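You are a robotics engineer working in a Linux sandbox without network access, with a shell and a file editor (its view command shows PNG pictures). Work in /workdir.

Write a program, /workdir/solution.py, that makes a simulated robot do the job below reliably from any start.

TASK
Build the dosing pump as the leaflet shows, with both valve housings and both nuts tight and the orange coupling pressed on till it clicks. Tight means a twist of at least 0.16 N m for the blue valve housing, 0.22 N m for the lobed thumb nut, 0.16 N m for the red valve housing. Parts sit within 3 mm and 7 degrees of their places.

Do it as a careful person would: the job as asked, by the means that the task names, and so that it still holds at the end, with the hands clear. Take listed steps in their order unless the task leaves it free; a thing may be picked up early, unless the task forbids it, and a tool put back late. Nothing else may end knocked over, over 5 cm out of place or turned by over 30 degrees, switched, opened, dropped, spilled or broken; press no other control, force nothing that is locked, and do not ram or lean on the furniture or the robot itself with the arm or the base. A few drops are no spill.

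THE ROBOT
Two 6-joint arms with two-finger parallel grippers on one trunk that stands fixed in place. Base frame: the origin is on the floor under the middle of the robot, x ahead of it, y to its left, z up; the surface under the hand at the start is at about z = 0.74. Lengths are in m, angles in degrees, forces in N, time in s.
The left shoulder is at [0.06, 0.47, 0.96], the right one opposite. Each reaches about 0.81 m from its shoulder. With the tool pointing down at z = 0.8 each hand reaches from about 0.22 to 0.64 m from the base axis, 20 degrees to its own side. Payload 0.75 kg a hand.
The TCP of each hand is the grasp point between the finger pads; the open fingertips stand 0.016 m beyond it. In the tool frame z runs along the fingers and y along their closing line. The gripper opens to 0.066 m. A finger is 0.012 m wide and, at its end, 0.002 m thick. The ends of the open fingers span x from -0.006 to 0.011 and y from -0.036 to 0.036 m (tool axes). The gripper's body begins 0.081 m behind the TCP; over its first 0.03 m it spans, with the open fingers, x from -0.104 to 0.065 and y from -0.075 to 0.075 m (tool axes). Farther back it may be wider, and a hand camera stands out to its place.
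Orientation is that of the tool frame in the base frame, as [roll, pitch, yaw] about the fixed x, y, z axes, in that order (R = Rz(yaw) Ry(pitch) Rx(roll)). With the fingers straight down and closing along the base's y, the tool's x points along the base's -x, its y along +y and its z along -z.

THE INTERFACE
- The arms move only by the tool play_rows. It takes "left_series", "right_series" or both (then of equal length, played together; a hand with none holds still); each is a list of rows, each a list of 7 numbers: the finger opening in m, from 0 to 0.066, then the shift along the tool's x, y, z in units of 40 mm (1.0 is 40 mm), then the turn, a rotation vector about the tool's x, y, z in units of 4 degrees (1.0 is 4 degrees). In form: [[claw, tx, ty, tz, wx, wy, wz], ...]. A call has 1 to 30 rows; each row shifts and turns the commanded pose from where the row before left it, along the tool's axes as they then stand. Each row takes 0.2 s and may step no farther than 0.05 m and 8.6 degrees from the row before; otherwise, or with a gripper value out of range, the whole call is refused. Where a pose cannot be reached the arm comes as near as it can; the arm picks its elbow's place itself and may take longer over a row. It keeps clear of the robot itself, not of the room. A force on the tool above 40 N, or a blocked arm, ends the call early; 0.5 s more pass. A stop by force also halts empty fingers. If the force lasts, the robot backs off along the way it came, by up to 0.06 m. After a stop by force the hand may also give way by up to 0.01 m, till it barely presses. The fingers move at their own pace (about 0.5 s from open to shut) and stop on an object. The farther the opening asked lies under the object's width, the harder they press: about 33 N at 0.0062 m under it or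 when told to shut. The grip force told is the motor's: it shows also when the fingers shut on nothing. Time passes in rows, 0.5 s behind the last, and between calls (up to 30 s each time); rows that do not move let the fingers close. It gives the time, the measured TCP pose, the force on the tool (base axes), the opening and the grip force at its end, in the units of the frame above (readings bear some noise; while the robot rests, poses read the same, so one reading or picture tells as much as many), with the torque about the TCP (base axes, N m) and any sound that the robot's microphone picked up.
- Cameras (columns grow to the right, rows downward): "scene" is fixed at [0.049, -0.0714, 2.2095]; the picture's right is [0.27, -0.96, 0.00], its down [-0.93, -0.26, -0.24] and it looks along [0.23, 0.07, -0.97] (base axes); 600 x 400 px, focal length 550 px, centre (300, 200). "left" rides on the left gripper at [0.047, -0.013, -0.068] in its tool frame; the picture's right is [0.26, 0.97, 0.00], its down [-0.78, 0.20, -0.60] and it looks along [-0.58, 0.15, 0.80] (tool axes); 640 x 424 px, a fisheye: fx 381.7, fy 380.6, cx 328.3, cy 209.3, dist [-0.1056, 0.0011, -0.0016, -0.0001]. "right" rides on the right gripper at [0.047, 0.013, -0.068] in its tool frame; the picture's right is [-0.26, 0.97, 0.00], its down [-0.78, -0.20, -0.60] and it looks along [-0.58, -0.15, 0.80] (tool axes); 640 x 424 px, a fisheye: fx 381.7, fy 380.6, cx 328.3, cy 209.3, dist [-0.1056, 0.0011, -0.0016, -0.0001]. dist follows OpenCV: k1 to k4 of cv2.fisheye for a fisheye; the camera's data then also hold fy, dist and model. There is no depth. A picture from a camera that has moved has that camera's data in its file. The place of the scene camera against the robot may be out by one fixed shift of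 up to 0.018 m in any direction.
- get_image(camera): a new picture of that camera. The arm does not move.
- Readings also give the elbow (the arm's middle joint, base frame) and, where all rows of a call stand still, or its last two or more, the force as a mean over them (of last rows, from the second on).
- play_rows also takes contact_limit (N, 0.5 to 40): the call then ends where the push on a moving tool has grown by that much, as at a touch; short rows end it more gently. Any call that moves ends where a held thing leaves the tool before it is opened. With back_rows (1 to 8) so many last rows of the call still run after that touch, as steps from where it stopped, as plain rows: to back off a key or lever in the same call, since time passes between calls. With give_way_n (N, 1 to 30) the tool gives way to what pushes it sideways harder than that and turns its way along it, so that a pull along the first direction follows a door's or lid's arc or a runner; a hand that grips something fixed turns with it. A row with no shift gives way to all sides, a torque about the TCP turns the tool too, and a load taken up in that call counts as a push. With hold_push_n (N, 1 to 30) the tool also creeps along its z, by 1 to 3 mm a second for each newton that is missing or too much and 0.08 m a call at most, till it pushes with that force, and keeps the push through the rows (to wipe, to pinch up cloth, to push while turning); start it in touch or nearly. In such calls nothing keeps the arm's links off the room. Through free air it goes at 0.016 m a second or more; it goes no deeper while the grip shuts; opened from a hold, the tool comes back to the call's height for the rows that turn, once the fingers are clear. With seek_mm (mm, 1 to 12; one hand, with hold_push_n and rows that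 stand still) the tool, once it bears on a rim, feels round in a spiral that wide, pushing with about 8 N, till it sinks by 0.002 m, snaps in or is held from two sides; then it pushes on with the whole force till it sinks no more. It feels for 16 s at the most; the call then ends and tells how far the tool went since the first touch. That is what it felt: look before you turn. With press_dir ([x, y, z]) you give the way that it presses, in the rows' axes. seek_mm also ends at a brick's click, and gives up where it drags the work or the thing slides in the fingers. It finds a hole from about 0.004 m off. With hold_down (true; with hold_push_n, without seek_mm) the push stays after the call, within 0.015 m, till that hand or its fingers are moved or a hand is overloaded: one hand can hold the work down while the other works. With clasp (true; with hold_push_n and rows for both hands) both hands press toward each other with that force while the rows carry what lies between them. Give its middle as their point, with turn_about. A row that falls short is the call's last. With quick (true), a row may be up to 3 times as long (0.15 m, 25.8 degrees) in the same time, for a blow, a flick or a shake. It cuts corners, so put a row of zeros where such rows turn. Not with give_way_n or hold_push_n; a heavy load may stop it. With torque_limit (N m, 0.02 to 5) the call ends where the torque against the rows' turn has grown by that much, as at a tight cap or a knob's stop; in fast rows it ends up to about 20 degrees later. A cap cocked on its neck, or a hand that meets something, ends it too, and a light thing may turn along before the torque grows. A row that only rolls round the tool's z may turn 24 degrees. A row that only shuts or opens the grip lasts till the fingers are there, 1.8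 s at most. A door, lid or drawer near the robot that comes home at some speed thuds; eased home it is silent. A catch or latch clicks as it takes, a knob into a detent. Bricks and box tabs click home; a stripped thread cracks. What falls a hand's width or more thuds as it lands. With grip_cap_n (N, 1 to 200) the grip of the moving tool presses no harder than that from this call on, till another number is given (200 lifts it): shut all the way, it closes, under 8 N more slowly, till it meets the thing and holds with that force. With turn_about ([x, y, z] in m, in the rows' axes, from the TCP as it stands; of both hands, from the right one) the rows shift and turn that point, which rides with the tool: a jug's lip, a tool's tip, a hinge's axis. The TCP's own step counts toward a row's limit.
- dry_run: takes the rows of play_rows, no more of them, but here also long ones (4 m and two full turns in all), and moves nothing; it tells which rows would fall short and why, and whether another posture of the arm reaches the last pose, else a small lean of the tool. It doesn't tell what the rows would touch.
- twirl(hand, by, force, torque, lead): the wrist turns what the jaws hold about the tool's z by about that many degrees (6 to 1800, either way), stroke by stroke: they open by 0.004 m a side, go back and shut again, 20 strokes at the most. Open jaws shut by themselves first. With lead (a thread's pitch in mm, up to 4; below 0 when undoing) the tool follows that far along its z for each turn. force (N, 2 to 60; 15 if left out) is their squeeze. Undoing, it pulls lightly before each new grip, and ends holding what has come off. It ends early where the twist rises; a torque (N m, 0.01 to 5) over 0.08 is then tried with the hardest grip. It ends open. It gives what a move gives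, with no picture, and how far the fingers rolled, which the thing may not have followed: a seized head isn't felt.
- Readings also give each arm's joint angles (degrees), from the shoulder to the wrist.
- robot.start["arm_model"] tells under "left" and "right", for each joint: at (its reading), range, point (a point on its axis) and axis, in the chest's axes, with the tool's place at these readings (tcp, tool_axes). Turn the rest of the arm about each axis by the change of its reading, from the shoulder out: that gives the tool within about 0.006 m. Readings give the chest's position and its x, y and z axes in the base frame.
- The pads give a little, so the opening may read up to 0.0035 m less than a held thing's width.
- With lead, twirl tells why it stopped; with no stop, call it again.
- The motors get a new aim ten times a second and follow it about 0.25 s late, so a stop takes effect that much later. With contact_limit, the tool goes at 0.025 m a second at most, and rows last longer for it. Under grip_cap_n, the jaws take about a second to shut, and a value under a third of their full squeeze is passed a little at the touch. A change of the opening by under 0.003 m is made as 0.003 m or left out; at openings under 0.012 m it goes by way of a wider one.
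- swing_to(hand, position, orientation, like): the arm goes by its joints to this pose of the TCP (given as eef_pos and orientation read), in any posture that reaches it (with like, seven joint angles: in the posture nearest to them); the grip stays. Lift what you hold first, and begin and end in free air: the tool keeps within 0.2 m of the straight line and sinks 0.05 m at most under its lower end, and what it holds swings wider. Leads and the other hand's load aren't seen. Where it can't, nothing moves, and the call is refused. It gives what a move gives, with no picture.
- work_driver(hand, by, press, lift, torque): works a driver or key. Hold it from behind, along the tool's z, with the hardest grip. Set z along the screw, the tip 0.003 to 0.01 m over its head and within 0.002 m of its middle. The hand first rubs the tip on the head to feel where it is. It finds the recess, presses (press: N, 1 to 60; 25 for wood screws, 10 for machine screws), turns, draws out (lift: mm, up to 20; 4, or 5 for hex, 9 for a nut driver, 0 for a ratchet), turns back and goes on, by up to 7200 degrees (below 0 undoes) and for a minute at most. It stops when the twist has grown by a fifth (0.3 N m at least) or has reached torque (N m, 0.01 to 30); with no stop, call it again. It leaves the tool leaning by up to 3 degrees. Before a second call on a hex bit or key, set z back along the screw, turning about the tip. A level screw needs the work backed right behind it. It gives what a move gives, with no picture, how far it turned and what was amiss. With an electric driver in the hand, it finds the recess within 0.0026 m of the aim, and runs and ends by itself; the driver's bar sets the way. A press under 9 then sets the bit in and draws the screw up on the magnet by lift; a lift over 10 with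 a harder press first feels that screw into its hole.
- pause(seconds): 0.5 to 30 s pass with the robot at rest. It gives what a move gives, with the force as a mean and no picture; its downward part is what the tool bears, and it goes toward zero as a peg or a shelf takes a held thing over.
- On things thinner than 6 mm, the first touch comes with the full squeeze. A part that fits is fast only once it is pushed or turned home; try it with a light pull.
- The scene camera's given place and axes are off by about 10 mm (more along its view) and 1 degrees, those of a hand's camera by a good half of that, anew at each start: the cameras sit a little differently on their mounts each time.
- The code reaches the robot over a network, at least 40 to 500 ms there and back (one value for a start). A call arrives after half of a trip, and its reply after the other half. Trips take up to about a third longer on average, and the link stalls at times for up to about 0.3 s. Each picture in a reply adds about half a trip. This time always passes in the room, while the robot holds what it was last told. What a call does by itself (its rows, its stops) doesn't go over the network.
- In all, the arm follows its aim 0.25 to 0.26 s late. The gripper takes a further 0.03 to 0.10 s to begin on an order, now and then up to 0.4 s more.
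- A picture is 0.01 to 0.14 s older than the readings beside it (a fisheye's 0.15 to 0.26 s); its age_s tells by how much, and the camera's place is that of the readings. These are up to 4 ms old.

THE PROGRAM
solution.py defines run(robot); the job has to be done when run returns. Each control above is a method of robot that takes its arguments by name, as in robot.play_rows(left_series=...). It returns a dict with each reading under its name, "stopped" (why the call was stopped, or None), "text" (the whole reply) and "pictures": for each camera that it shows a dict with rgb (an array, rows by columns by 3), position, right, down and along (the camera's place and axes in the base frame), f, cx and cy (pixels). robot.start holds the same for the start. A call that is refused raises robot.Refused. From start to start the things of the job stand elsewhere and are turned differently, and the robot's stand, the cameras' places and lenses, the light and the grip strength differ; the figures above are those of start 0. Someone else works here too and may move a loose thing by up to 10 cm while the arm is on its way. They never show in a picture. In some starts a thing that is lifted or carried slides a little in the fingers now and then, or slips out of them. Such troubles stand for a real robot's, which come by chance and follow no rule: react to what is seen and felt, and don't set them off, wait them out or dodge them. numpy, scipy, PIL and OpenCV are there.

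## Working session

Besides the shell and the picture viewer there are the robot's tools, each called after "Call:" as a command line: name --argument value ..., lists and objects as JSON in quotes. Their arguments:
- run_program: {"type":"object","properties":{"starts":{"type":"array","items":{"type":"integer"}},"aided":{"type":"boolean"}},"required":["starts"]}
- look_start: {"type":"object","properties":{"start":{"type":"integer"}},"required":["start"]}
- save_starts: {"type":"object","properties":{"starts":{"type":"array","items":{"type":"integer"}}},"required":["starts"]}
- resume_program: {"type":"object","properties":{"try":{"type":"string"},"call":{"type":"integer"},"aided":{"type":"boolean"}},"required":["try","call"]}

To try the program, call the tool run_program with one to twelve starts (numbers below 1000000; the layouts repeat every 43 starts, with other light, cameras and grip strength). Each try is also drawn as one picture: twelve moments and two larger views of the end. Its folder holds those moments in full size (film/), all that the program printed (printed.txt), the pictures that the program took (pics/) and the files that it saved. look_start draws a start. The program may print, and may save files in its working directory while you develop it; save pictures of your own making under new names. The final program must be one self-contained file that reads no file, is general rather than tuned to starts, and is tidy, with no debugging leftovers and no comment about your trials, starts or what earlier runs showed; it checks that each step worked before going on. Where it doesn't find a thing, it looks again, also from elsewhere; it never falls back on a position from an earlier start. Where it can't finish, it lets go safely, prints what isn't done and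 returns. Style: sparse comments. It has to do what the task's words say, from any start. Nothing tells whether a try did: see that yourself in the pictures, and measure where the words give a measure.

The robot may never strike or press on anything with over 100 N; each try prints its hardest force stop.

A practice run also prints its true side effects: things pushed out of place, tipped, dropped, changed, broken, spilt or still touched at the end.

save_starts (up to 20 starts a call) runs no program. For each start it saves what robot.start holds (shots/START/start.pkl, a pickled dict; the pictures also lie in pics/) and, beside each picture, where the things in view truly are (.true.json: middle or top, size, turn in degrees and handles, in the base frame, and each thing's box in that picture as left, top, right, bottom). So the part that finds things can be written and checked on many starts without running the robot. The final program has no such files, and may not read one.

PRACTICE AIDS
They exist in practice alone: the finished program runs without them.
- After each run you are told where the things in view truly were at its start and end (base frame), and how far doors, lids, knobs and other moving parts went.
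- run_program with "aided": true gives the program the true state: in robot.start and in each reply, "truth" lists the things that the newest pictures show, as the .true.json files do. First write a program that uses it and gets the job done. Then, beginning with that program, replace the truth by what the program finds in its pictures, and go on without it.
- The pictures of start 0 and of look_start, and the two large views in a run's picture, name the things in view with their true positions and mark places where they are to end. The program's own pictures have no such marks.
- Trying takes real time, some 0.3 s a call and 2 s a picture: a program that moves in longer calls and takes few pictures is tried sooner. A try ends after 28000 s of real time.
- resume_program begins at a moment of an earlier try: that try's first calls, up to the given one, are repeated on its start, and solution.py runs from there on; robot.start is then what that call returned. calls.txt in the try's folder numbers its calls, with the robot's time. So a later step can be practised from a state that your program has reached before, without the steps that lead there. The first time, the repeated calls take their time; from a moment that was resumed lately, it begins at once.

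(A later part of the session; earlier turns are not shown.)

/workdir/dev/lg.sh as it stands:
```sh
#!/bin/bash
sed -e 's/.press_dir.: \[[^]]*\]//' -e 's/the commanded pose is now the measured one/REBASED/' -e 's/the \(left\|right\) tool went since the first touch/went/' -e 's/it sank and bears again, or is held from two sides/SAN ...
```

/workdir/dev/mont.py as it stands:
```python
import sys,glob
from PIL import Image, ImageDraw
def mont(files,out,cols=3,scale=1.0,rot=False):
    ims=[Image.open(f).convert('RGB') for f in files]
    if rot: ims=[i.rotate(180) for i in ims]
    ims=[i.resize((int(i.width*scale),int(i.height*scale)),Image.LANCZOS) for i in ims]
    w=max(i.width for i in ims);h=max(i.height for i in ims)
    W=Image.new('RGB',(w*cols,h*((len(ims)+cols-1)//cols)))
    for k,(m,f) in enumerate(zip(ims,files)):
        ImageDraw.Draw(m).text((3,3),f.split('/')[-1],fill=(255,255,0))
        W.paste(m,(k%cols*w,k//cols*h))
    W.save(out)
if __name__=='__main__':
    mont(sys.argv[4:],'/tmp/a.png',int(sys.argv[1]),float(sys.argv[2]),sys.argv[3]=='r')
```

```bash
cd /workdir; cat src/f_room.py; cat src/d_arm.py
```

```text
# ---------------------------------------------------------------- room for the hand

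CELL, CORNER, CELLS = 2.0, np.array([60.0, -780.0]), (430, 780)
PLATFORM = np.array([176.0, 0, 832.0])
MARGINS = (1, 3, 5, 8, 12, 18)


def block(xs, ys, zs, step=6.0):
    grid = np.meshgrid(*[np.linspace(a, b, int((b - a) / step) + 2) for a, b in (xs, ys, zs)])
    P = np.stack(grid, -1).reshape(-1, 3)
    return P[((P == P.min(0)) | (P == P.max(0))).any(1)]


PAD_CORNERS = np.array([[-6, 0, 16], [11, 0, 16]])
HAND_POINTS = np.vstack([block((-37, 30), (-75, 75), (-111, -81)), block((-104, -37), (-20, 20), (-111, -86)),
                         block((30, 65), (-25, 25), (-105, -70)), block((-42, 42), (-45, 45), (-220, -111), 9)])
FINGER_POINTS = np.vstack([(piece[:4] + (piece[4:8] - piece[:4]) * t).T @ [(1 - a) * (1 - b), (1 - a) * b, a * (1 - b), a * b]
                           for piece in (FINGER[0], FINGER[1][[0, 1, 2, 3, 8, 9, 10, 11]], FINGER[1][8:])
                           for t in np.linspace(0, 1, 13)
                           for a in np.linspace(0, 1, 7) for b in np.linspace(0, 1, 3)] + [PAD_CORNERS])


def hand_points(opening):
    return np.vstack([HAND_POINTS, on_finger(FINGER_POINTS, 1, opening), on_finger(FINGER_POINTS, -1, opening)])


def cell(P):
    i = ((P[..., :2] - CORNER) / CELL + 0.5).astype(int)
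    return np.clip(i[..., 0], 0, CELLS[0] - 1), np.clip(i[..., 1], 0, CELLS[1] - 1)


def disc(radius):
    return cv2.getStructuringElement(cv2.MORPH_ELLIPSE, (2 * int(round(radius / CELL)) + 1,) * 2)


def stamp(heights, body):
    for prism in body.shape.prisms:
        P = apply(body.pose, prism.corners)
        mask = np.zeros(CELLS, np.uint8)
        cv2.fillConvexPoly(mask, cv2.convexHull(np.int32((P[:, :2] - CORNER)[:, ::-1] / CELL * 8)), 1, shift=3)
        heights[mask > 0] = np.maximum(heights[mask > 0], P[:, 2].max())


def bare_mat(views):
    P = np.dstack([*(np.mgrid[:CELLS[0], :CELLS[1]] * CELL + CORNER[:, None, None]), np.full(CELLS, TABLE)])
    seen, bare = np.zeros(CELLS), np.zeros(CELLS)
    for view in views:
        uv = view.project(P)
        clear = view.within(uv) & ~view.pick(view.hidden, uv)
        seen += clear
        bare += clear & view.pick(view.colour['mat'], uv)
    return (bare > 0) & (bare >= 0.2 * seen)


def clutter(mat, bodies):
    """Heights for what covers the mat besides the parts: low for small things, a steep wall for large ones."""
    parts = np.zeros(CELLS, np.float32)
    for body in bodies:
        stamp(parts, body)
    on_bench = np.maximum.accumulate(cv2.morphologyEx(np.uint8(mat), cv2.MORPH_OPEN, disc(8)), 0) > 0
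    covered = np.uint8(on_bench & ~mat & (cv2.dilate(parts, disc(8)) == 0))
    wall = cv2.distanceTransform(cv2.morphologyEx(covered, cv2.MORPH_OPEN, disc(30)), cv2.DIST_L2, 5) * CELL
    ground = np.float32(TABLE + np.minimum(4 * wall, 260) + 6 * cv2.morphologyEx(covered, cv2.MORPH_OPEN, disc(4)))
    ground[~on_bench] = TABLE - 1
    ground[:cell(PLATFORM)[0]] = PLATFORM[2]
    return ground


class Room:
    """A height map of all that stands on the bench, widened by each of the margins."""

    def __init__(self, ground, bodies):
        heights = ground.copy()
        for body in bodies:
            stamp(heights, body)
        self.maps = [cv2.dilate(heights, disc(margin)) for margin in MARGINS]

    def clearance(self, T, points):
        """The widest margin that the hand keeps; close to the fingertips less is asked for underneath."""
        P = apply(T, points)
        at, leeway = cell(P), 0.25 * (16 - points[:, 2])
        kept = 0
        for margin, heights in zip(MARGINS, self.maps):
            if (P[:, 2] - heights[at] < np.minimum(margin, leeway)).any():
                break
            kept = margin
        return kept

    def meets(self, bodies):
        """Whether any of these things would stand on, or close by, something in the room."""
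        heights = np.zeros(CELLS, np.float32)
        for body in bodies:
            stamp(heights, body)
        return (self.maps[2][heights > 0] > TABLE).any()

    def passable(self, arm, path, points):
        for a, b in zip(path, path[1:]):
            for q in np.linspace(a, b, int(abs(b - a).max() / (1.5 * DEG)) + 2):
                P = apply(arm.true_at(q), points)
                if (P[:, 2] < self.maps[-2][cell(P)] + 14).any():
                    return False
        return True

    def rising(self, arm, T, points):
        """Joint readings straight above T, step by step, as long as they can be reached."""
        out = []
        for h in range(20, 260, 20):
            q = arm.solve(shifted(T, h * UP))
            if q is None:
                break
            out.append(q)
        return out

    def route(self, arm, goal, points):
        """Joint readings that lead up, across and down onto the goal."""
        end = arm.solve(goal)
        if end is None:
            raise Trouble('a place is out of reach')
        up, down = ([q] + self.rising(arm, T, points) for q, T in ((arm.joints, arm.pose), (end, goal)))
        home, choices = arm.home(), []
        for i in range(len(up)):
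            for j in range(len(down)):
                if self.passable(arm, [up[i]] * 2, points) and self.passable(arm, [down[j]] * 2, points):
                    choices.append((i, j))
        for pull in (0, 0.25, 0.5, 1):
            for i, j in sorted(choices, key=lambda c: sum(c) + 0.1 * abs(c[0] - c[1]))[::2]:
                drawn = [q + pull * (home - q) * [0, 1, 1, 0, 0, 0] for q in (up[i], down[j])] if pull else []
                path = up[1:i + 1][::-2][::-1] + drawn + down[j:0:-2] + [end]
                if self.passable(arm, [up[i], *drawn, down[j]], points):
                    if arm.allows(path):
                        return path
                    break
        raise Trouble('no free way for the hand')


# ---------------------------------------------------------------- arms

UPPER_ARM, FOREARM, HAND = np.array([59.55, 0, 300.0]), 300.0, 200.0
JOINT_LOW = np.array([-170, -95, 20, -150, 12, -168]) * DEG
JOINT_HIGH = np.array([170, 67.5, 165, 150, 122, 168]) * DEG
FRICTION = np.array([0.12, 1.0, 0.4, 0.1, 0.2, 0.15]) * DEG
STIR = np.array([0.05, 0.1, 0.13, 0.2, 0.15, 0.2]) * DEG
# How far the camera's mount, the joints' zeros and the arm's foot may be off.
ARM_DOUBT = np.r_[spread(7, 0.5), np.array([0.6, 0.6, 0.6, 1.5, 1.5, 3]) * DEG, spread(5, 0.5)]
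OPEN = 66.0
# The joints' stiffness in N mm per radian, and that of the whole arm against an upward push in N per mm.
JOINT_SPRING, STIFFNESS = np.array([140, 200, 300, 100, 160, 100]) * 1e3, 0.7


class Arm:
    def __init__(self, robot, name):
        self.robot, self.name = robot, name
        self.side = 1 if name == 'left' else -1
        start = robot.start
        self.shoulder = (np.array(start['arm_model'][name]['point'][1]) + start['chest position']) * 1000
        self.error, self.calibrated, self.mount = np.zeros(18), False, None
        self.lag, self.trace = np.zeros(6), []
        self.asked, self.held, self.grasp, self.traced = OPEN, None, None, None
        self.note(start)

    def note(self, reply):
        self.reply = reply
        axes = Rotation.from_euler('xyz', reply[self.name + '_orientation'], degrees=True).as_matrix()
        self.read = frame(np.array(reply[self.name + '_eef_pos']) * 1000, axes)
        signs = np.array([-self.side, 1, 1, -self.side, 1, -self.side])
        self.joints = np.array(reply[self.name + '_joint angles'])[[0, 1, 3, 4, 5, 6]] * signs * DEG
        fine = self.motor_joints(self.read)
        if fine is not None and abs(fine - self.joints).max() < 0.3 * DEG:
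            self.joints = fine
        self.opening = reply[self.name + '_grip_width'] * 1000
        self.force, self.moment = np.array(reply[self.name + '_wrist_force']), np.array(reply[self.name + '_moment'])
        return reply

    @property
    def pose(self):
        return self.true_pose(self.read, self.joints)

    @property
    def azimuth(self):
        return wrap(heading(self.pose[:, 1]) - np.pi / 2)

    @property
    def tilt(self):
        along = rot_z(-self.azimuth) @ self.pose[:3, 2]
        return np.arctan2(along[0], -along[2])

    # Kinematics: motor_ is what the readings say, true_ has the calibration applied.

    def chain(self, q):
        turret = rot_z(q[0])
        forearm = turret @ rot_y(q[1] + q[2])
        rolled = forearm @ rot_z(q[3])
        tool = rolled @ rot_y(q[4]) @ rot_z(q[5])
        elbow = self.shoulder + turret @ rot_y(q[1]) @ UPPER_ARM
        wrist = elbow + FOREARM * forearm[:, 2]
        points = np.array([self.shoulder, self.shoulder, elbow, wrist, wrist, wrist])
        axes = np.array([UP, turret[:, 1], turret[:, 1], forearm[:, 2], rolled[:, 1], tool[:, 2]])
        return frame(wrist + HAND * tool[:, 2], tool), points, axes

    def motor_pose(self, q):
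        return self.chain(q)[0]

    def motor_joints(self, T):
        w = T[:3, 3] - HAND * T[:3, 2] - self.shoulder
        upper, kink = length(UPPER_ARM), np.arctan2(UPPER_ARM[0], UPPER_ARM[2])
        c = (w @ w - upper ** 2 - FOREARM ** 2) / (2 * upper * FOREARM)
        if abs(c) > 1:
            return None
        bend = np.arccos(c)
        lift = np.arctan2(length(w[:2]), w[2]) - np.arctan2(FOREARM * np.sin(bend), upper + FOREARM * c)
        M = (rot_z(heading(w)) @ rot_y(lift + bend)).T @ T[:3, :3]
        return np.array([heading(w), lift - kink, bend + kink, heading(M[:, 2]), lean(M), np.arctan2(M[2, 1], -M[2, 0])])

    def jacobian(self, q, point):
        _, points, axes = self.chain(q)
        return np.hstack([cross(axes, point - points), axes]).T

    def foot(self):
        return nudged(frame(self.shoulder), self.error[12:]) @ frame(-self.shoulder)

    def camera(self):
        return nudged(self.mount, self.error[:6])

    def true_at(self, q):
        return self.foot() @ self.motor_pose(q + self.error[6:12])

    def true_pose(self, read, q):
        return self.true_at(q) @ inv(self.motor_pose(q)) @ read

    def camera_slopes(self, view):
        """How the camera of this view moves with each of the errors."""
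        error, slopes = self.error, []
        for step in np.eye(18) * 1e-4:
            self.error = error + step
            slopes.append(gap(view.pose, self.true_pose(view.read, view.joints) @ self.camera()) / 1e-4)
        self.error = error
        return np.array(slopes).T

    def solve(self, T):
        """The joint readings at which the tool truly is at T, or None."""
        q = self.motor_joints(inv(self.foot()) @ T)
        if q is None:
            return None
        q = q - self.error[6:12]
        return q if (q > JOINT_LOW).all() and (q < JOINT_HIGH).all() else None

    # Motion. A joint moves only once its command leads it by its friction; lag is that lead.

    def band(self, q):
        reach = length((self.motor_pose(q)[:3, 3] - self.shoulder)[:2])
        return FRICTION * np.r_[1, np.clip(0.25 + reach / 620, 0.6, 1.25), 1, 1, 1, 1]

    def series(self, poses):
        steps = [inv(A) @ B for A, B in zip(poses, poses[1:])]
        return {self.name + '_series': [
            [self.asked / 1000, *(s[:3, 3] / 40).tolist(), *(rotvec(s[:3, :3]) / DEG / 4).tolist()] for s in steps]}

    def rows(self, poses, **options):
        for i in range(0, len(poses) - 1, 30):
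            self.note(self.robot.play_rows(**self.series(poses[i:i + 31]), **options))
            if self.reply['stopped'] or 'out of reach' in self.reply['text']:
                return False
        return True

    def allows(self, path):
        """Whether the robot would follow these joint readings without meeting itself."""
        path = np.array([self.joints, *path])
        along = np.r_[0, np.cumsum(abs(np.diff(path, axis=0)).max(1) + 1e-6)]
        poses = [self.motor_pose(np.array([np.interp(s, along, q) for q in path.T])) for s in np.linspace(0, along[-1], 31)]
        try:
            return 'fall short' not in self.robot.dry_run(**self.series(poses))['text']
        except self.robot.Refused:
            return False

    def command(self, aims, speed=40.0, rest=0, **options):
        """Takes the command through these joint angles, speed mm a row at the most."""
        last = self.joints + self.lag
        poses = [self.motor_pose(last)]
        for aim in aims:
            count = 1
            while True:
                part = [self.motor_pose(q) for q in np.linspace(last, aim, count + 1)]
                steps = np.array([gap(A, B) for A, B in zip(part, part[1:])])
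                excess = max(length(steps[:, :3]).max() / speed, length(steps[:, 3:]).max() / (8.4 * DEG))
                if excess <= 1:
                    break
                count = int(count * excess) + 1
            poses += part[1:]
            last = aim
        done = self.rows(poses + poses[-1:] * rest, **options)
        self.lag = (last - self.joints) * done
        return done

    def settle_lag(self, before):
        """A joint that has moved since then is led by just its friction."""
        moved, band = self.joints - before, self.band(self.joints)
        stirred = abs(moved) > STIR * np.where(moved * self.lag < 0, 4, 1)
        self.lag = np.where(stirred, np.sign(moved) * band, np.clip(self.lag, -1.3 * band, 1.3 * band))

    def drive(self, path, free=True, **options):
        """Runs through these joint readings."""
        aims, lag, last = [], self.lag, self.joints
        for q in path:
            lag = np.where(abs(q - last) > 0.1 * DEG, np.sign(q - last) * self.band(q), lag)
            aims.append(q + lag)
            last = q
        done = self.command(aims, **options)
        if done and free:
            self.lag = lag
        return done

    def step(self, miss, point, sink):
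        """One small move: down by sink with the whole arm, and by miss mostly with the wrist."""
        care = np.r_[1, 1, 0.5, np.ones(3) * 0.5 / DEG]
        effort = np.array([0.7, 4, 3, 0.2, 0.2, 0.1]) / DEG / (1 + abs(sink))
        A = self.jacobian(self.joints, point) * care[:, None]
        fall = np.linalg.solve(A.T @ A + np.eye(6) * (0.03 / DEG) ** 2, A[2] * care[2] * -sink)
        move = fall + np.linalg.solve(A.T @ A + np.diag(effort ** 2), A.T @ (miss * care))
        if move[1] * fall[1] < 0:
            move[1] = 0
        way = np.sign(np.r_[move[0], fall[1], move[2:]])
        slack = np.maximum(0.7 * self.band(self.joints) - way * self.lag, 0)
        slack *= np.r_[0.5, 1, 0.7, 0.5, 0.5, 0.5] * np.minimum(abs(move) / (0.1 * DEG) + np.eye(6)[1], 1)
        before = self.joints
        done = self.command([self.joints + self.lag + move + way * slack], speed=12)
        self.settle_lag(before)
        return done

    def approach(self, goal, point, within=1.2):
        """Comes down onto the goal in shrinking steps, minding most the point given in the tool's axes."""
        lowest, pushed, waited = np.inf, 0.0, 0
        below = (apply(goal, point) - apply(self.pose, point))[2]
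        if below > 4:
            self.rise(below + 6)
        for _ in range(30):
            here = self.pose
            miss = np.r_[apply(goal, point) - apply(here, point), gap(here, goal)[3:]]
            aside, above = length(miss[:2]), -miss[2]
            self.trace.append(np.r_[miss[:3], miss[3:] / DEG].round(1))
            astray = aside > within * (1 + waited / 4) or length(miss[3:]) > 2 * DEG
            if above < 0.7 and not astray:
                return True
            if above < lowest - 0.5:
                lowest, pushed = above, 0.0
            if pushed > (7 if self.held else 16) or aside > 40 or waited > 5:
                break
            sink = min(0.55 * above + 0.5, 30)
            if astray:
                sink = max(min(sink, 0.7 * above - 0.5 * aside), 0.05)
                waited += sink < 1
            pushed += sink
            if not self.step(0.7 * miss * [1, 1, 0, 1, 1, 1], apply(here, point), sink):
                break
        return False

    def rise(self, height):
        top = shifted(self.pose, height * UP)
        for _ in range(10):
            miss = gap(self.pose, top)
            if miss[2] < 4 or not self.step(0.6 * miss * [1, 1, 0, 1, 1, 1], self.pose[:3, 3], -min(miss[2], 35)):
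                return

    def swing(self, centre, angle, **options):
        """Turns the tool about the upright through centre."""
        path = [self.solve(swung(self.pose, centre, a)) for a in np.linspace(0, angle, int(abs(angle) / (8 * DEG)) + 2)[1:]]
        if any(q is None for q in path):
            raise Trouble('a turn is out of reach')
        return self.drive(path, free=self.asked > 0, **options)

    def tow(self, shift):
        """Drags what the fingers hold along the bench, then takes the pull off."""
        goal = shifted(self.pose, shift)
        for _ in range(20):
            miss = gap(self.pose, goal)
            aim = self.solve(nudged(self.pose, miss * min(0.6, 8 / length(miss[:3]))))
            if length(miss[:2]) < 4 or aim is None or not self.command([aim + self.lag], speed=6):
                break
        self.command([self.joints])

    def down(self):
        return (self.pose[:3, :3].T @ -UP).tolist()

    def press(self, force, rows=3, **options):
        """Lets the robot push straight down by feel."""
        before = self.joints
        self.rows([np.eye(4)] * (rows + 1), hold_push_n=force, press_dir=self.down(), **options)
        self.settle_lag(before)
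        if 'now the measured one' in self.reply['text']:
            self.lag = np.zeros(6)

    def bear(self, force, point):
        """Pushes hard and straight down with a point of the tool: each joint is led as far as its load asks."""
        missing = (self.force - force * UP) * [0.6, 0.6, 1]
        lead = self.jacobian(self.joints, apply(self.read, point))[:3].T @ missing / JOINT_SPRING
        return self.command([self.joints + self.lag + lead], speed=12, rest=3)

    def relax(self):
        """Takes the push off, so that the hand does not drop when it lets go."""
        ease = 0.5 * self.band(self.joints) * np.eye(6)[1]
        excess = np.clip((self.force[2] - 3) / STIFFNESS, 0, 30)
        aim, lag = self.motor_joints(shifted(self.motor_pose(self.joints + self.lag), excess * UP)), self.lag
        if aim is not None:
            self.command([aim - ease])
            self.lag = lag - ease

    def grip(self, opening, rows=1, **options):
        self.asked = float(np.clip(opening, 0, OPEN))
        before = self.joints
        self.rows([np.eye(4)] * (rows + 1), **options)
        self.lag = self.lag + before - self.joints

    def hold(self, body, tool):
        """Notes how the thing sits in the tool; the fingers centre what they grip from outside."""
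        self.held, self.grasp = body, inv(tool) @ body.pose
        if body.kind != 'seal':
            aside = apply(self.grasp, GRIPS[body.kind][1] * UP)[1]
            self.grasp[1, 3] += np.clip(aside, -0.5, 0.5) - aside

    def look(self):
        time.sleep(0.35)
        picture = self.robot.get_image(camera=self.name)['pictures'][self.name]
        if self.mount is None:
            self.mount = inv(self.read) @ camera_frame(picture)
        view = View(self, picture)
        if self.held:
            self.held.pose = view.tool @ self.grasp
        return view

    def home(self):
        return np.array([self.side * 15, -18, 112, 0, 86, 0]) * DEG

    def survey_poses(self, variant=0):
        """Views over this arm's half of the bench, with the wrist turned many ways."""
        dx, dy, turn = ((0, 0, 0), (-45, 40, 35), (25, -45, -30))[variant % 3]
        for x, y, z, azimuth, tilt, roll in (
                (240, 400, 975, 15, -14, 0), (250, 520, 975, 20, -12, 0), (430, 520, 975, -35, 0, 15), (500, 330, 975, 10, 12, -15),
                (450, 170, 975, -25, 15, 12), (390, 60, 965, -60, 5, -10), (270, 90, 975, 5, -12, 0),
                (300, 190, 975, -100, -5, 15), (330, 330, 975, -70, -15, -15), (400, 230, 965, 55, -5, 10)):
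            axes = pointing(self.side * (azimuth + turn) * DEG, tilt * DEG) @ rot([self.side * roll * DEG, 0, 0])
            T = frame((x + dx, self.side * (y + dy), z), axes)
            if self.solve(T) is not None:
                yield T
```

```bash
cd /workdir; for s in 7 16 17; do echo "== $s"; dev/lg.sh 039_start$s 210 | tail -17 | head -13; done; echo == 8;  dev/lg.sh 039_start8 210 | tail -17 | head -13
```

```text
== 7
 348   approach True 6 off [-0.5 -0.2 37.5] tilt [-0.3  0.1  0.1] F [-0.8  1.1 -0.2] t 472.0
 354   approach True 7 off [-0.1  0.8  6.7] tilt [ 0.1 -0.   0.1] F [-0.4  1.9  0.7] t 477.0
 355   press off [ 1.2 -0.4 -0.2] tilt [-0.2 -0.2  0.1] F [-2.8  1.7  7.9] t 478.7
 356   hold 41.3 n 246 support 0.92 -> 0.92 [0.2 0.2 0.1] [-0.   0.3  0. ] est lean 0.1 foot [461.6  90.2 775. ]
 357   stroke 140 [-16.1  12.6   3.2] [-0.2  -0.01  0.05] 41.3
 362   base support 0.80 n 1201 [-0.3 -0.9  0.4] z 0.9 yaw -0.9
 362   gauge blue support 0.79 [-0.1  0.1 -0. ] z 34.2 own 0.98
 362   strokes left 7.2 -38.55611711502308 105.0
 362 TROUBLE no free way for the hand
 362   strokes left 7.2 -38.55611711502308 105.0
 362 TROUBLE no free way for the hand
 362   strokes left 7.2 -38.55611711502308 105.0
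 362 TROUBLE no free way for the hand
== 16
 254   approach True 5 off [0.2 0.2 7.2] tilt [0.2 0.2 0.3] F [ 0.8 -1.1  1.6] t 371.1
 255   press off [ 0.6 -0.8  2.7] tilt [-0.   0.1  0.3] F [ 2.  -3.1  0.7] t 372.9
 256   press off [ 1.2 -1.4  0.3] tilt [-0.1 -0.2  0.2] F [-1.2  1.1 11.7] t 374.4
 257   hold 41.0 n 276 support 0.92 -> 0.92 [ 0.2  0.4 -0.3] [ 0.   0.4 -0. ] est lean 0.1 foot [433.8 -43.4 775.1]
 258   stroke 85 [-9.   8.2  3.3] [-0.16 -0.33  0.1 ] 41.0
 263   base support 0.82 n 858 [-0.4 -1.6  1.3] z 0.6 yaw 0.1
 263   gauge blue support 0.79 [-0.   0.2  0.3] z 34.8 own 0.97
 263   strokes left 14.4 -24.11756625808331 70.0
 263 TROUBLE no free way for the hand
 263   strokes left 14.4 -24.11756625808331 70.0
 263 TROUBLE no free way for the hand
 263   strokes left 14.4 -24.11756625808331 70.0
 263 TROUBLE no free way for the hand
== 17
 438   approach True 6 off [-0.3 -0.2  7.4] tilt [-0.  -0.  -0.1] F [-2.6 -1.4  1.4] t 708.1
 439   press off [0.3 1.4 3.2] tilt [ 0.1 -0.2 -0.3] F [ 0.  -0.5  1.3] t 710.1
 440   press off [0.1 2.1 1.4] tilt [ 0.2 -0.1 -0.3] F [-1.3 -1.3  7. ] t 711.9
 441   hold 40.7 n 277 support 0.68 -> 0.68 [ 0.3 -0.1 -0.2] [ 0.   0.4 -0. ] est lean 0.4 foot [481.  -52.1 775.8]
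 442   stroke 89 [-8.8 -8.7  4.8] [ 0.28 -0.18  0.1 ] 40.7
 447   base support 0.74 n 938 [0.9 1.  0.5] z 0.4 yaw 0.3
 447   gauge red support 0.72 [-0.2 -0.   0.1] z 34.8 own 0.83
 447   strokes right 7.2 139.77917182173255 105.0
 447 TROUBLE a place is out of reach
 447   strokes right 7.2 139.77917182173255 105.0
 447 TROUBLE a place is out of reach
 447   strokes right 7.2 139.77917182173255 105.0
 447 TROUBLE a place is out of reach
== 8
 935   press off [-0.5  1.9  1.7] tilt [-0.1  0.5  0.3] F [-6.7 -4.5 -0.4] t 1315.2
 936     >> {'hold_push_n': 4, , 'seek_mm': 3} went: [0.0011, -0.003, -0.0102] | stop3: SANK; REBASED
 936   seek off [ 1.9 -0.5 -8.8] tilt [ 0.2 -0.1  0.4] F [0.8 0.7 1.8] t 1327.4
 937   hold 32.7 n 139 support 0.11 -> 0.40 [-4.5  0.3  0.4] [ -0.  -14.5   0. ] est lean 14.6 foot [484.7 -43.5 879.5]
 938   stroke 130 [ -5.7 -11.4   4.3] [0.06 0.05 0.1 ] 32.7
 943   base support 0.64 n 448 [ 0.2 -0.6  0.8] z 1.5 yaw 0.0
 943   gauge nut support 0.24 [-0.1  0.  -2.8] z 143.2 own 0.70
 943   strokes right 14.4 109.87444566229318 130.0
 943 TROUBLE no free way for the hand
 943 RELAY nut right cost 11.9 at [ 634. -259.  752.] to [318.   4. 740.] lean 0
 943 TROUBLE no free way for the hand
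 943 RELAY nut right cost 11.9 at [ 634. -259.  752.] to [318.   4. 740.] lean 0
 943 TROUBLE no free way for the hand
```

```bash
cd /workdir; echo == 13; dev/lg.sh 039_start13 210 | awk '$1>=540 && $1<=650'; echo == 15;  dev/lg.sh 039_start15 210 | awk '$1>=600 && $1<=622'
```

```text
== 13
 541   approach 4 [-0.7  1.1  0.6  0.4  0.  -0.1]
 543   stroke 100 [ 6.4  6.9 -2.2] [-0.08  0.14  0.02] 41.0
 547   base support 0.77 n 560 [-0.5  0.1  0.2] z 0.5 yaw -1.0
 551   approach 5 [-0.9 -0.5 -0.6  0.  -0.1 -0. ]
 553   stroke 100 [ 5.5  4.2 -8. ] [0.1  0.02 0.  ] 41.2
 557   base support 0.67 n 567 [-0.1 -0.1 -0.1] z 0.4 yaw -1.1
 560   approach 4 [ 0.7  0.7  1.2  0.3 -0.4 -0.1]
 562   stroke 100 [ 3.5  3.3 -6.4] [0.08 0.03 0.01] 40.9
 566   base support 0.70 n 583 [-0.4 -0.2 -0. ] z 0.4 yaw -1.2
 570   approach 5 [-1.2  1.1  1.4  0.4  0.  -0.1]
 572     >> {'torque_limit': 0.25} stop12: the torque grew by the amount asked; REBASED
 572   stroke 81 [ 0.1 -0.3 -2. ] [-0.05 -0.02 -0.31] 41.0
 574   tighten 82.2 [-0.7 -1.4  0.4] [0.14 0.34 0.66] 40.9
 576   tight True after 1095
 579   base support 0.63 n 704 [0.8 0.2 0. ] z 0.4 yaw -1.2
 579   gauge red support 0.72 [-0.3 -0.1  1.1] z 30.0 own 0.75
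 579   TRUTH seat [  3. 108.] z33 t0; ball [  0. -96.] z46 t12; cage [  0. -96.] z50 t0; seat [  0. -96.] z33 t0; ball [  3. 108.] z47 t6; cage [  3. 108.] z50 t0; blue [  3. 108.] z29 t0;
 579 CHECKPOINT red t 856.8 clock 12:38:57 cpu 75
 579 MOVE seal left cost 10.5 at [556. 298. 744.] to [427.  -7. 782.]
 584   look seal support 0.49 patch 0.82 [0.2 0.3] tilt 46 [ -4.  61.  55. -41.  83. 118.]
 587   approach 4 [-0.5  0.2 -0.   0.2  0.1  0.1]
 589   shut 4.7 17.6 support 0.49 [ 3.5 -2.2] [  7.5 -18.7  15.6]
 591   hold 4.7 n 228 support 0.64 -> 0.64 [-0.2 -0.  -0.3] [ 0.1 -0.6 -0. ] est lean 0.8 foot [558.3 296.6 762.3]
 591   short 0
 595   hold 4.7 n 228 support 0.61 -> 0.61 [-0.1 -0.  -0.2] [ 0.1 -0.5 -0. ] est lean 2.1 foot [428.9  -2.8 792.4]
 595   base support 0.75 n 1157 [-0.7  0.6  0. ] z 0.4 yaw -1.4
 602   approach True 8 off [ 0.2 -0.1  2.4] tilt [ 0.2 -0.1  0.3] F [ 0.1 -3.3  1. ] t 895.8
 608   approach True 7 off [ 0.2 -0.4 -1.6] tilt [ 0.3  0.1 -0. ] F [-5.3 11.6  6.6] t 901.1
 612   base support 0.79 n 1099 [ 0.1 -0.1 -0.1] z 0.3 yaw -1.4
 612   gauge seal support 0.46 [0.3 0.1 3.9] z 31.9 own 0.21
 612   TRUTH seat [  4. 107.] z33 t0; ball [  1. -97.] z46 t12; cage [  1. -97.] z50 t0; ball [  4. 107.] z47 t6; cage [  4. 107.] z50 t0; seal [3. 4.] z28 t14; blue [  4. 107.] z29 t0; red [  1. -97.] z29 t0;
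 612 CHECKPOINT seal t 904.3 clock 12:39:48 cpu 81
 612 MOVE barrel left cost 4.5 at [576. 234. 777.] to [426.  -6. 776.]
 615   look barrel support 0.75 patch 0.83 [-0.2  0. ] tilt 7 [-25.  46.  60.   3.  68.   1.]
 619   approach 5 [ 1.5 -0.   0.4 -0.1 -0.1 -0.2]
 621   shut 41.6 15.9 support 0.74 [-0.2 -0.1] [ 4.5  0.3 11. ]
 623   hold 41.6 n 358 support 0.93 -> 0.93 [-0.3  0.1  0.1] [-0.  -0.3  0. ] est lean 0.3 foot [574.1 234.1 762.8]
 623   short 0
 623 TROUBLE no free way for the hand
 627   hold 41.6 n 358 support 0.97 -> 0.97 [-0.2  0.   0.1] [ 0.  -0.1 -0. ] est lean 0.4 foot [495.3 285.5 767.7]
 627   bare 1.00 of 33
 632   touch off [-0.8  0.1  0.7] tilt [ 0.2 -0.2 -0.2] F [-1.6  0.7  4.5] t 931.4
 636 MOVE barrel left cost 4.7 at [493. 284. 777.] to [426.  -6. 776.]
 639   look barrel support 0.73 patch 0.89 [ 0.5 -0.3] tilt 7 [-23.  27.  92.  -1.  55.  41.]
 645   approach 7 [ 0.7 -0.7  1.7 -0.3 -0.1 -0.1]
 647   shut 42.2 15.5 support 0.66 [0.9 0.6] [ 3.6  0.4 10.1]
 649   hold 42.2 n 351 support 0.86 -> 0.86 [-0.6  0.1 -0.1] [-0.1 -0.8  0. ] est lean 0.7 foot [494.  283.2 762.6]
 649   short 0
 649 TROUBLE no free way for the hand
== 15
 604   base support 0.77 n 1326 [-0.1 -0.2  0.1] z 1.8 yaw -0.9
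 604   gauge seal support 0.34 [0.1 0.1 5.6] z 33.6 own 0.67
 604   TRUTH seat [-5. 99.] z33 t0; cage [ -5. 100.] z50 t0; seat [  -9. -105.] z33 t0; cage [  -9. -105.] z50 t0; seal [-9. -3.] z24 t23; blue [ -5. 100.] z29 t0; red [  -8. -104.] z29 t0;
 604 CHECKPOINT seal t 1003.2 clock 12:40:36 cpu 77
 604 MOVE barrel left cost 6.3 at [616. 367. 777.] to [435. -49. 778.]
 607   look barrel support 0.62 patch 0.74 [-0.1  0.2] tilt 21 [-11.  36.  82.  -1.  43.  -7.]
 612   approach 6 [-0.2 -0.4 -0.7  0.1  0.4  0.1]
 614   shut 42.0 15.8 support 0.60 [0.5 1. ] [ 2.8  0.5 10.9]
 617   hold 42.0 n 333 support 0.93 -> 0.93 [-0.8  0.3  0.2] [-0.  -0.8  0. ] est lean 1.0 foot [617.5 368.2 767.6]
 617   short 0
 617 TROUBLE no free way for the hand
 621   hold 42.0 n 333 support 0.80 -> 0.80 [-0.   0.2  0.1] [-0. -0.  0.] est lean 0.2 foot [526.4 387.4 767.4]
 621   bare 1.00 of 61
```

```bash
cd /workdir/dev; cat fake.py; cat t_plan.py
```

```text
import sys,pickle,time; sys.path.insert(0,'/workdir/dev')
from sol import *
np.set_printoptions(precision=2,suppress=True,linewidth=200)
class Fake:
    def __init__(s,start): s.start=start
NAMES={'valve seat':'seat','valve ball':'ball','ball cage':'cage','brass spacer':'spacer','barrel seal':'seal','pump barrel':'barrel','pump piston':'piston','rod gland':'gland','pump yoke':'yoke','stroke sleeve':'sleeve','blue valve housing':'blue','red valve housing':'red','lobed thumb nut':'nut'}
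def load(path):
    s,rec=pickle.load(open(path,'rb')); r=Fake(s); arms={n:Arm(r,n) for n in ('left','right')}; views=[]; truth={}
    for n,reply,pic,tr in rec:
        a=arms[n]; a.note(reply)
        if a.mount is None: a.mount=inv(a.read)@camera_frame(pic)
        views.append(View(a,pic))
        for t in tr or []: truth[tuple(t['centre'])]=(NAMES.get(t['name'],t['name']),np.array(t['centre'])*1000,t)
    return list(arms.values()),views,list(truth.values())
def draw(view,bodies,up=1,box=None,hid=False):
    im=view.rgb.copy()
    if hid: im[view.hidden]=im[view.hidden]//2+np.uint8([60,0,60])
    o=np.zeros(2)
    if box is not None: im=im[box[1]:box[3],box[0]:box[2]]; o=np.array(box[:2])
    im=cv2.resize(im,None,fx=up,fy=up,interpolation=cv2.INTER_CUBIC)
    for b in bodies:
        P,_=b.shape.outline(apply(inv(b.pose),view.eye),3*view.scale(b.middle)); P=apply(b.pose,P); P=P[view.shows(P,[x for x in bodies if x is not b])]
        for u in (view.project(P)-o+0.5)*up-0.5: cv2.circle(im,tuple(np.int32(np.round(u))),1 if up>1 else 0,(255,0,255),-1)
    return im
def save(ims,cols,path='/tmp/a.png',flip=True,scale=1):
    h=max(i.shape[0] for i in ims); w=max(i.shape[1] for i in ims); W=np.zeros((h*((len(ims)+cols-1)//cols),w*cols,3),np.uint8)
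    for k,i in enumerate(ims): W[k//cols*h:k//cols*h+i.shape[0],k%cols*w:k%cols*w+i.shape[1]]=i[::-1,::-1] if flip else i
    cv2.imwrite(path,cv2.resize(W,None,fx=scale,fy=scale,interpolation=cv2.INTER_AREA)[...,::-1])
from fake import *
import sol
class Dry(Job):
    def pick(s,body,move):
        T=plain(body)@move.grip; move.arm.held=body; move.arm.grasp=inv(T)@body.pose
        s.log.append(f"{body.kind}{'' if move.site.on_base else '~' if is_lying(move.site.pose) else '*'}{move.arm.name[0].upper()}{move.cost:.0f}/{np.arctan2(move.grip[:3,2]@np.cross(move.grip[:3,1],UP),-move.grip[2,2])/DEG:.0f}"); s.check(move.arm,shifted(T,hover(body.kind,body.pose)*UP))
    def check(s,arm,T):
        arm.allows=lambda p:True; q=arm.home(); arm.joints=q; arm.read=arm.motor_pose(q)
        pts=hand_points(50)
        try: s.room(arm.held).route(arm,T,pts)
        except Trouble as t: s.log.append(f'<<{t}>>')
    def set_down(s,arm,site): arm.held.pose=site.pose; arm.held=None
    def drag_base(s,d):
        boss=Body('boss',s.spot(0,DECK))
        for _ in range(4):
            site=s.start(boss,s.room())
            if not s.unblock(site): break
        m=Move(s.arms,site,site); s.log.append(f'DRAG{d[:2].round()}{m.arm.name[0]}{m.cost:.0f}'); s.move_base(shifted(s.base.pose,d))
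def load_sv(path):
    d=pickle.load(open(path,'rb')); job=Dry.__new__(Dry); job.__dict__.update(d['job']); job.missed=[]; job.log=[]
    job.loose=[Body(*b[:2]) for b in d['loose']]; job.fitted=[]; job.base=Body(*d['base'][:2]); job.arms=[]; job.origin=job.base.pose; job.strays=[]
    for s in d['arms']:
        a=Arm.__new__(Arm); a.__dict__.update(s); job.arms.append(a)
    job.todo={k:list(v[0]) for k,v in STEPS.items()}
    return job
def dry(job,upto=None):
    for kind in STEPS:
        if kind==upto: return
        job.clear_ahead(kind)
        while job.todo[kind]:
            try: move,y=job.fetch(kind); body=move.arm.held; move.arm.held=None
            except Trouble as t:
                y=job.todo[kind][0]; body=[b for b in job.loose if b.kind==kind][0]; job.log.append(f'<<{t} {body.middle.round()}>>')
            job.loose.remove(body); job.fitted.append(body); job.todo[kind].remove(y); body.pose=job.spot(y,RESTS.get(kind,STEPS[kind][1]))
            try:
                if kind in SCREWED: a,t,_,ang=best_stroke(job.arms,body,job.room(body)); job.log.append(f'({a.name[0]}{t/DEG:.0f}:{ang/DEG:.0f})')
                if kind=='coupling': a,w=best_press(job.arms,body,job.room(body)); job.log.append(f'({a.name[0]}{w[1]/DEG:.0f})')
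            except Trouble as t: job.log.append(f'<<{t}>>')
if __name__=='__main__':
    for s in sys.argv[1:]:
        job=load_sv(f'sv{s}.pkl'); t0=time.time(); dry(job); print(s,job.base.middle[:2].round(),'%.0fs'%(time.time()-t0),*job.log)
```

```bash
cd /workdir; echo == 14; dev/lg.sh 039_start14 250 | awk '$1>=675 && $1<=766' | head -48
```

```text
== 14
 676   approach True 5 off [0.5 0.6 7.9] tilt [-0.8 -1.1  0.3] F [ 1.3 -0.8  0.6] t 1069.3
 677   press off [ 2.7 -2.   6.2] tilt [-1.5 -1.5  0.6] F [-1.1  1.8  5.1] t 1071.2
 678     >> {'hold_push_n': 4, , 'seek_mm': 3} went: [-0.002, 0.0015, -0.0059] | stop3: SANK; REBASED
 678   seek off [-0.6 -0.9  0.1] tilt [-1.6 -0.6  0.9] F [-3.7  3.7  0.4] t 1076.5
 679   hold 42.2 n 334 support 0.57 -> 0.72 [ 3.2 -0.3 -2.4] [ 0.1  3.5 -0.1] est lean 2.0 foot [481.4 -51.8 777.4]
 684   base support 0.58 n 792 [-1.7  3.8  0.7] z 1.3 yaw -1.2
 684   gauge barrel support 0.73 [-0.1  0.1  0.1] z 36.1 own 0.98
 684   TRUTH seat [  -3. -102.] z33 t0; cage [  -4. -102.] z50 t0; seat [  0. 102.] z33 t0; cage [  0. 102.] z50 t0; seal [-2. -0.] z28 t0; barrel [-2. -0.] z36 t0; blue [ -1. 102.] z29 t0; red [  -3. -102.] z29 t0;
 684 CHECKPOINT barrel t 1082.6 clock 12:42:31 cpu 80
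 684 MOVE piston right cost 3.9 at [ 495. -307.  806.] to [481. -51. 783.]
 689   look piston support 0.78 patch 0.45 [0.  0.2] tilt 21 [ 20.  14. 105.   1.  40. -12.]
 694   approach 6 [ 0.9 -0.5  0.3 -0.3 -0.1 -0.1]
 696   shut 11.0 32.5 support 0.72 [0.2 0.3] [ 3.  -0.5 12. ]
 699   hold 11.0 n 214 support 0.26 -> 0.43 [-5.1  0.1  8.7] [-0.2 -4.6  0.1] est lean 4.1 foot [ 499.9 -303.8  757.6]
 699   short 0
 702   hold 11.0 n 214 support 0.48 -> 0.64 [11.8  1.5 -7.3] [-0.5  7.1  0.2] est lean 7.9 foot [470.3 -59.6 867.1]
 702   base support 0.74 n 371 [-0.  -2.6 -1.1] z 0.2 yaw -1.0
 713   approach False 12 off [ 1.4 -0.3 30.8] tilt [-3.7  3.5 -0.4] F [-0.7 -1.8  1.7] t 1125.3
 714   press off [ 3.2  2.1 16.8] tilt [-3.4  3.2 -0.4] F [ 0.8 -0.1  2.4] t 1129.0
 715   press off [2.6 1.6 9.3] tilt [-3.4  3.2 -0.4] F [-1.2 -1.1  2.1] t 1131.5
 716   press off [2.5 2.1 1.3] tilt [-3.4  3.3 -0.5] F [0.3 0.8 3.5] t 1133.8
 717   hold 11.0 n 214 support 0.13 -> 0.27 [-15.9   0.1   8.3] [-0.  -9.5  0. ] est lean 4.8 foot [495.3 -37.4 781.1]
 720     >> {} heard: thud, thud
 722   base support 0.60 n 402 [-0.1 -0.1  0. ] z 0.2 yaw -1.2
 722   gauge piston support 0.01 [-0.1  0.2 -0. ] z 42.0 own 0.00
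 725   base support 0.58 n 486 [ 0.6 -0.1  0.2] z 0.3 yaw -1.0
 725   gauge piston support 0.01 [ 0.  0. -2.] z 40.0 own 0.06
 728   base support 0.81 n 240 [-0.4 -0.3  0. ] z 0.3 yaw -0.7
 728   gauge piston support 0.49 [0.8 0.1 8.9] z 50.9 own 0.00
 728   TRUTH seat [ -3. -99.] z33 t0; cage [ -4. -99.] z50 t0; seat [ -0. 105.] z33 t0; cage [ -0. 105.] z50 t0; seal [-2.  3.] z28 t0; blue [ -1. 105.] z29 t0; red [ -3. -99.] z29 t0;
 728 CHECKPOINT piston t 1146.8 clock 12:44:11 cpu 85
 728 MOVE gland right cost 6.3 at [ 417. -496.  757.] to [481. -54. 843.]
 731   look gland support 0.59 patch 0.93 [-0.3  0.7] tilt 15 [-10.  16. 125.  23.  35. -82.]
 736   approach 6 [ 0.2 -0.4  0.5  0.1  0.   0.1]
 738   shut 22.4 22.2 support 0.63 [-0.2 -0.3] [ 4.3 -0.5 11.3]
 740   hold 22.4 n 294 support 0.95 -> 0.95 [-0.  0.  0.] [-0.  -0.1  0. ] est lean 0.1 foot [ 415.  -496.8  762.3]
 740   short 0
 743   hold 22.4 n 294 support 0.84 -> 0.84 [-0.   0.   0.1] [-0.  -0.1  0. ] est lean 2.0 foot [478.6 -55.7 916.4]
 743   base support 0.57 n 613 [ 0.1  0.5 -0.4] z -0.0 yaw -0.9
 749   approach True 7 off [-0.9 -0.7 70.3] tilt [-0.3  0.4 -0. ] F [-2.2 -1.3 -3.2] t 1176.8
 750   press off [ 2.6  1.6 38. ] tilt [ 0.8 -0.8 -0. ] F [2.9 3.3 0.9] t 1180.8
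 751   press off [ 5.8  1.5 -3.3] tilt [ 1.3 -1.3 -0.3] F [1.1 0.9 3. ] t 1184.8
 752   hold 22.4 n 294 support 0.74 -> 0.74 [-0. -0.  0.] [-0. -0.  0.] est lean 1.9 foot [486.2 -50.9 839. ]
 757   base support 0.47 n 892 [-0.  -0.1  0.3] z 0.3 yaw -0.9
 757   gauge gland support 0.15 [-0.6  0.2  0.1] z 102.6 own 0.44
 760   base support 0.56 n 945 [ 0.1 -0.3  0.3] z 0.6 yaw -1.0
 760   gauge gland support 0.10 [-0.2  0.  -3.7] z 98.8 own 0.16
 763   base support 0.51 n 410 [-0.2  0.  -0.3] z 0.2 yaw -0.7
```

View /workdir/runs/039_start14/film.png

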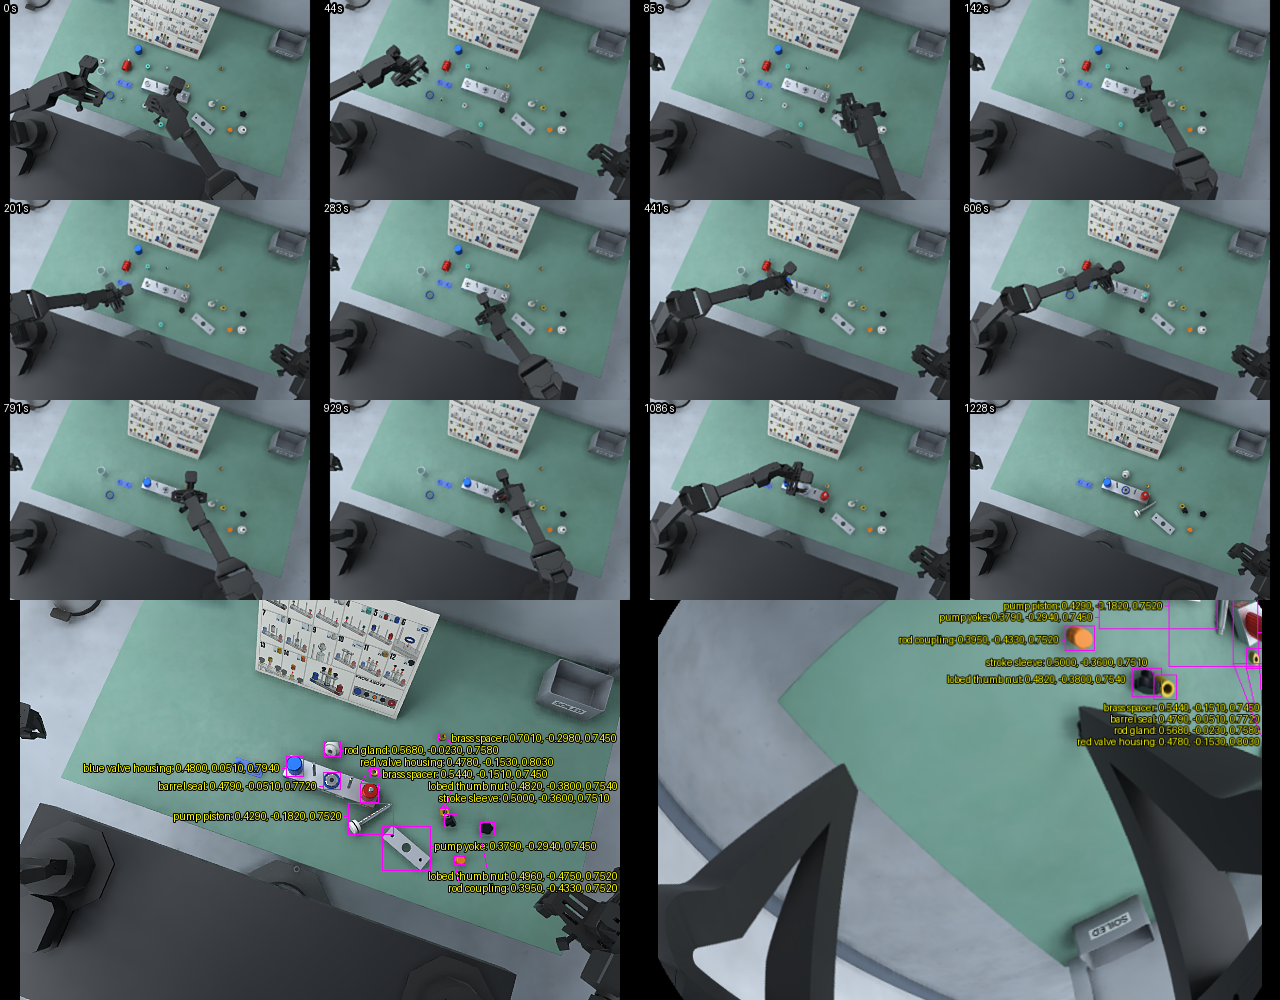

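```bash
cd /workdir; ls runs/039_start14/o_069* runs/039_start14/o_07[01]*; python3 dev/mont.py 2 1 n runs/039_start14/o_0696_shut.jpg runs/039_start14/o_0699_slid.jpg runs/039_start14/o_0702_slid.jpg runs/039_start14/o_0717_slid.jpg; for s in 7 8 9 10 13 15 16 17 18 19; do echo == $s; dev/lg.sh 039_start$s 200 | awk '/MOVE piston|RELAY piston/{p=1} /gauge piston|MOVE seat|MOVE cage|MOVE ball/{p=0} p' | grep -E "hold|shut|look piston" | head -9; done
```

```text
runs/039_start14/o_0696_shut.jpg
runs/039_start14/o_0699_slid.jpg
runs/039_start14/o_0702_base.jpg
runs/039_start14/o_0702_slid.jpg
runs/039_start14/o_0717_in.jpg
runs/039_start14/o_0717_slid.jpg
== 7
  47   look piston support 0.69 patch 0.49 [-0.8  0.1] tilt -1 [50. 46. 50.  2. 86. -2.]
  53   shut 11.0 33.2 support 0.65 [0.2 0.3] [ 4.1  0.5 11.8]
  56   hold 11.0 n 306 support 0.85 -> 0.85 [-0.3  0.5  0. ] [-0.1 -0.1  0. ] est lean 0.1 foot [406.  -44.3 767.4]
  59   hold 11.0 n 306 support 0.82 -> 0.82 [0.1 0.5 0. ] [-0.   0.1 -0. ] est lean 1.8 foot [ 469.5 -414.   765.5]
 134   shut 14.7 9.5 support 0.77 [-0.3  1.9] [ 3.4  0.5 11.6]
 137   hold 14.7 n 36 support 0.86 -> 0.86 [-0.2  0.3 -0.1] [-0. -0.  0.] est lean 0.6 foot [574.7 -10.3 764.6]
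 140   hold 14.7 n 36 support 0.80 -> 0.80 [-0.   0.3  0. ] [-0. -0. -0.] est lean 1.4 foot [ 296.6 -105.7  769.6]
== 8
 764   look piston support 0.86 patch 0.39 [ 0.4 -0.5] tilt 29 [  6.  17. 101. -23.  79. 127.]
 771   shut 11.1 33.4 support 0.70 [-0.2 -1. ] [ 2.4  0.5 12.4]
 774   hold 11.1 n 218 support 0.90 -> 0.90 [-0.  1.  0.] [-0.1 -0.   0. ] est lean 0.3 foot [ 426.6 -518.8  765.2]
 777   hold 11.1 n 218 support 0.70 -> 0.70 [-0.1  1.1  0.1] [-0.1 -0.   0.1] est lean 2.0 foot [480.6  -2.1 852.2]
 783   hold 11.1 n 218 support 0.70 -> 0.70 [ 0.1  0.7 -0.3] [-0.   0.2 -0. ] est lean 0.5 foot [487.6   4.  783.7]
== 9
 775   look piston support 0.73 patch 0.69 [-0.3  0.1] tilt 0 [ -1.  -9. 131.   0.  56.  -4.]
 782   shut 11.0 33.2 support 0.64 [-0.3 -0.1] [ 4.5 -0.1 12.1]
 785   hold 11.0 n 320 support 0.91 -> 0.91 [-1.4 -0.3  0. ] [ 0.2 -0.7  0. ] est lean 0.3 foot [ 326.2 -473.6  765.3]
 788   hold 11.0 n 320 support 0.70 -> 0.70 [-0.2 -0.2  0. ] [ 0.1 -0.1  0. ] est lean 1.4 foot [ 467.1 -203.4  859.3]
 798   hold 11.0 n 320 support 0.78 -> 0.78 [ 1.7 -0.3 -0.6] [0.2 1.  0. ] est lean 0.8 foot [ 473.1 -200.1  782.9]
== 10
== 13
== 15
 668   look piston support 0.68 patch 0.64 [0.3 0.1] tilt 7 [ 31.  -5. 127.  -4.  53.   0.]
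 675   shut 11.0 33.0 support 0.63 [1.1 0.2] [ 1.2 -0.5 10.6]
 678   hold 11.0 n 295 support 0.93 -> 0.93 [-1.  -0.4  0.1] [ 0.1 -0.5 -0. ] est lean 0.5 foot [ 332.3 -314.6  766.4]
 681   hold 11.0 n 295 support 0.73 -> 0.73 [-0.  -0.3  0. ] [ 0.1 -0.  -0. ] est lean 1.0 foot [436.2 -50.  859. ]
 688   hold 11.0 n 295 support 0.75 -> 0.75 [ 0.6 -0.8 -0.4] [ 0.1  0.4 -0. ] est lean 1.6 foot [440.9 -47.  782.4]
== 16
== 17
== 18
== 19
 645   look piston support 0.64 patch 0.50 [-0.2  0. ] tilt 21 [-45.  36.  70.   1.  56.   6.]
 652   shut 11.2 33.2 support 0.70 [ 0.4 -0.3] [ 3.3  0.5 11.3]
 655   hold 11.2 n 197 support 0.80 -> 0.80 [-0.4  0.4  0.1] [-0.1 -0.2  0. ] est lean 0.5 foot [465.2  53.9 765.7]
 658   hold 11.2 n 197 support 0.75 -> 0.75 [ 0.   0.3 -0. ] [-0.1 -0.   0. ] est lean 0.8 foot [385.4 -52.7 870.6]
 664   hold 11.2 n 197 support 0.74 -> 0.89 [ 2.1  0.1 -5.8] [0.  2.2 0. ] est lean 0.8 foot [385.4 -51.1 786.8]
 666     >> {'hold_push_n': 4, , 'seek_mm': 3} went: [-0.0003, 0.0017, -0.0015]
 668     >> {'hold_push_n': 4, , 'seek_mm': 3} went: [-0.0019, 0.0023, -0.0014]
 672   hold 11.2 n 197 support 0.55 -> 0.94 [-12.7  -0.2   4. ] [ 0.1 -7.9 -0. ] est lean 5.4 foot [385.7 -53.2 793.3]
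 674     >> {'hold_push_n': 4, , 'seek_mm': 3} went: [0.0001, 0.0, -0.0018]
```

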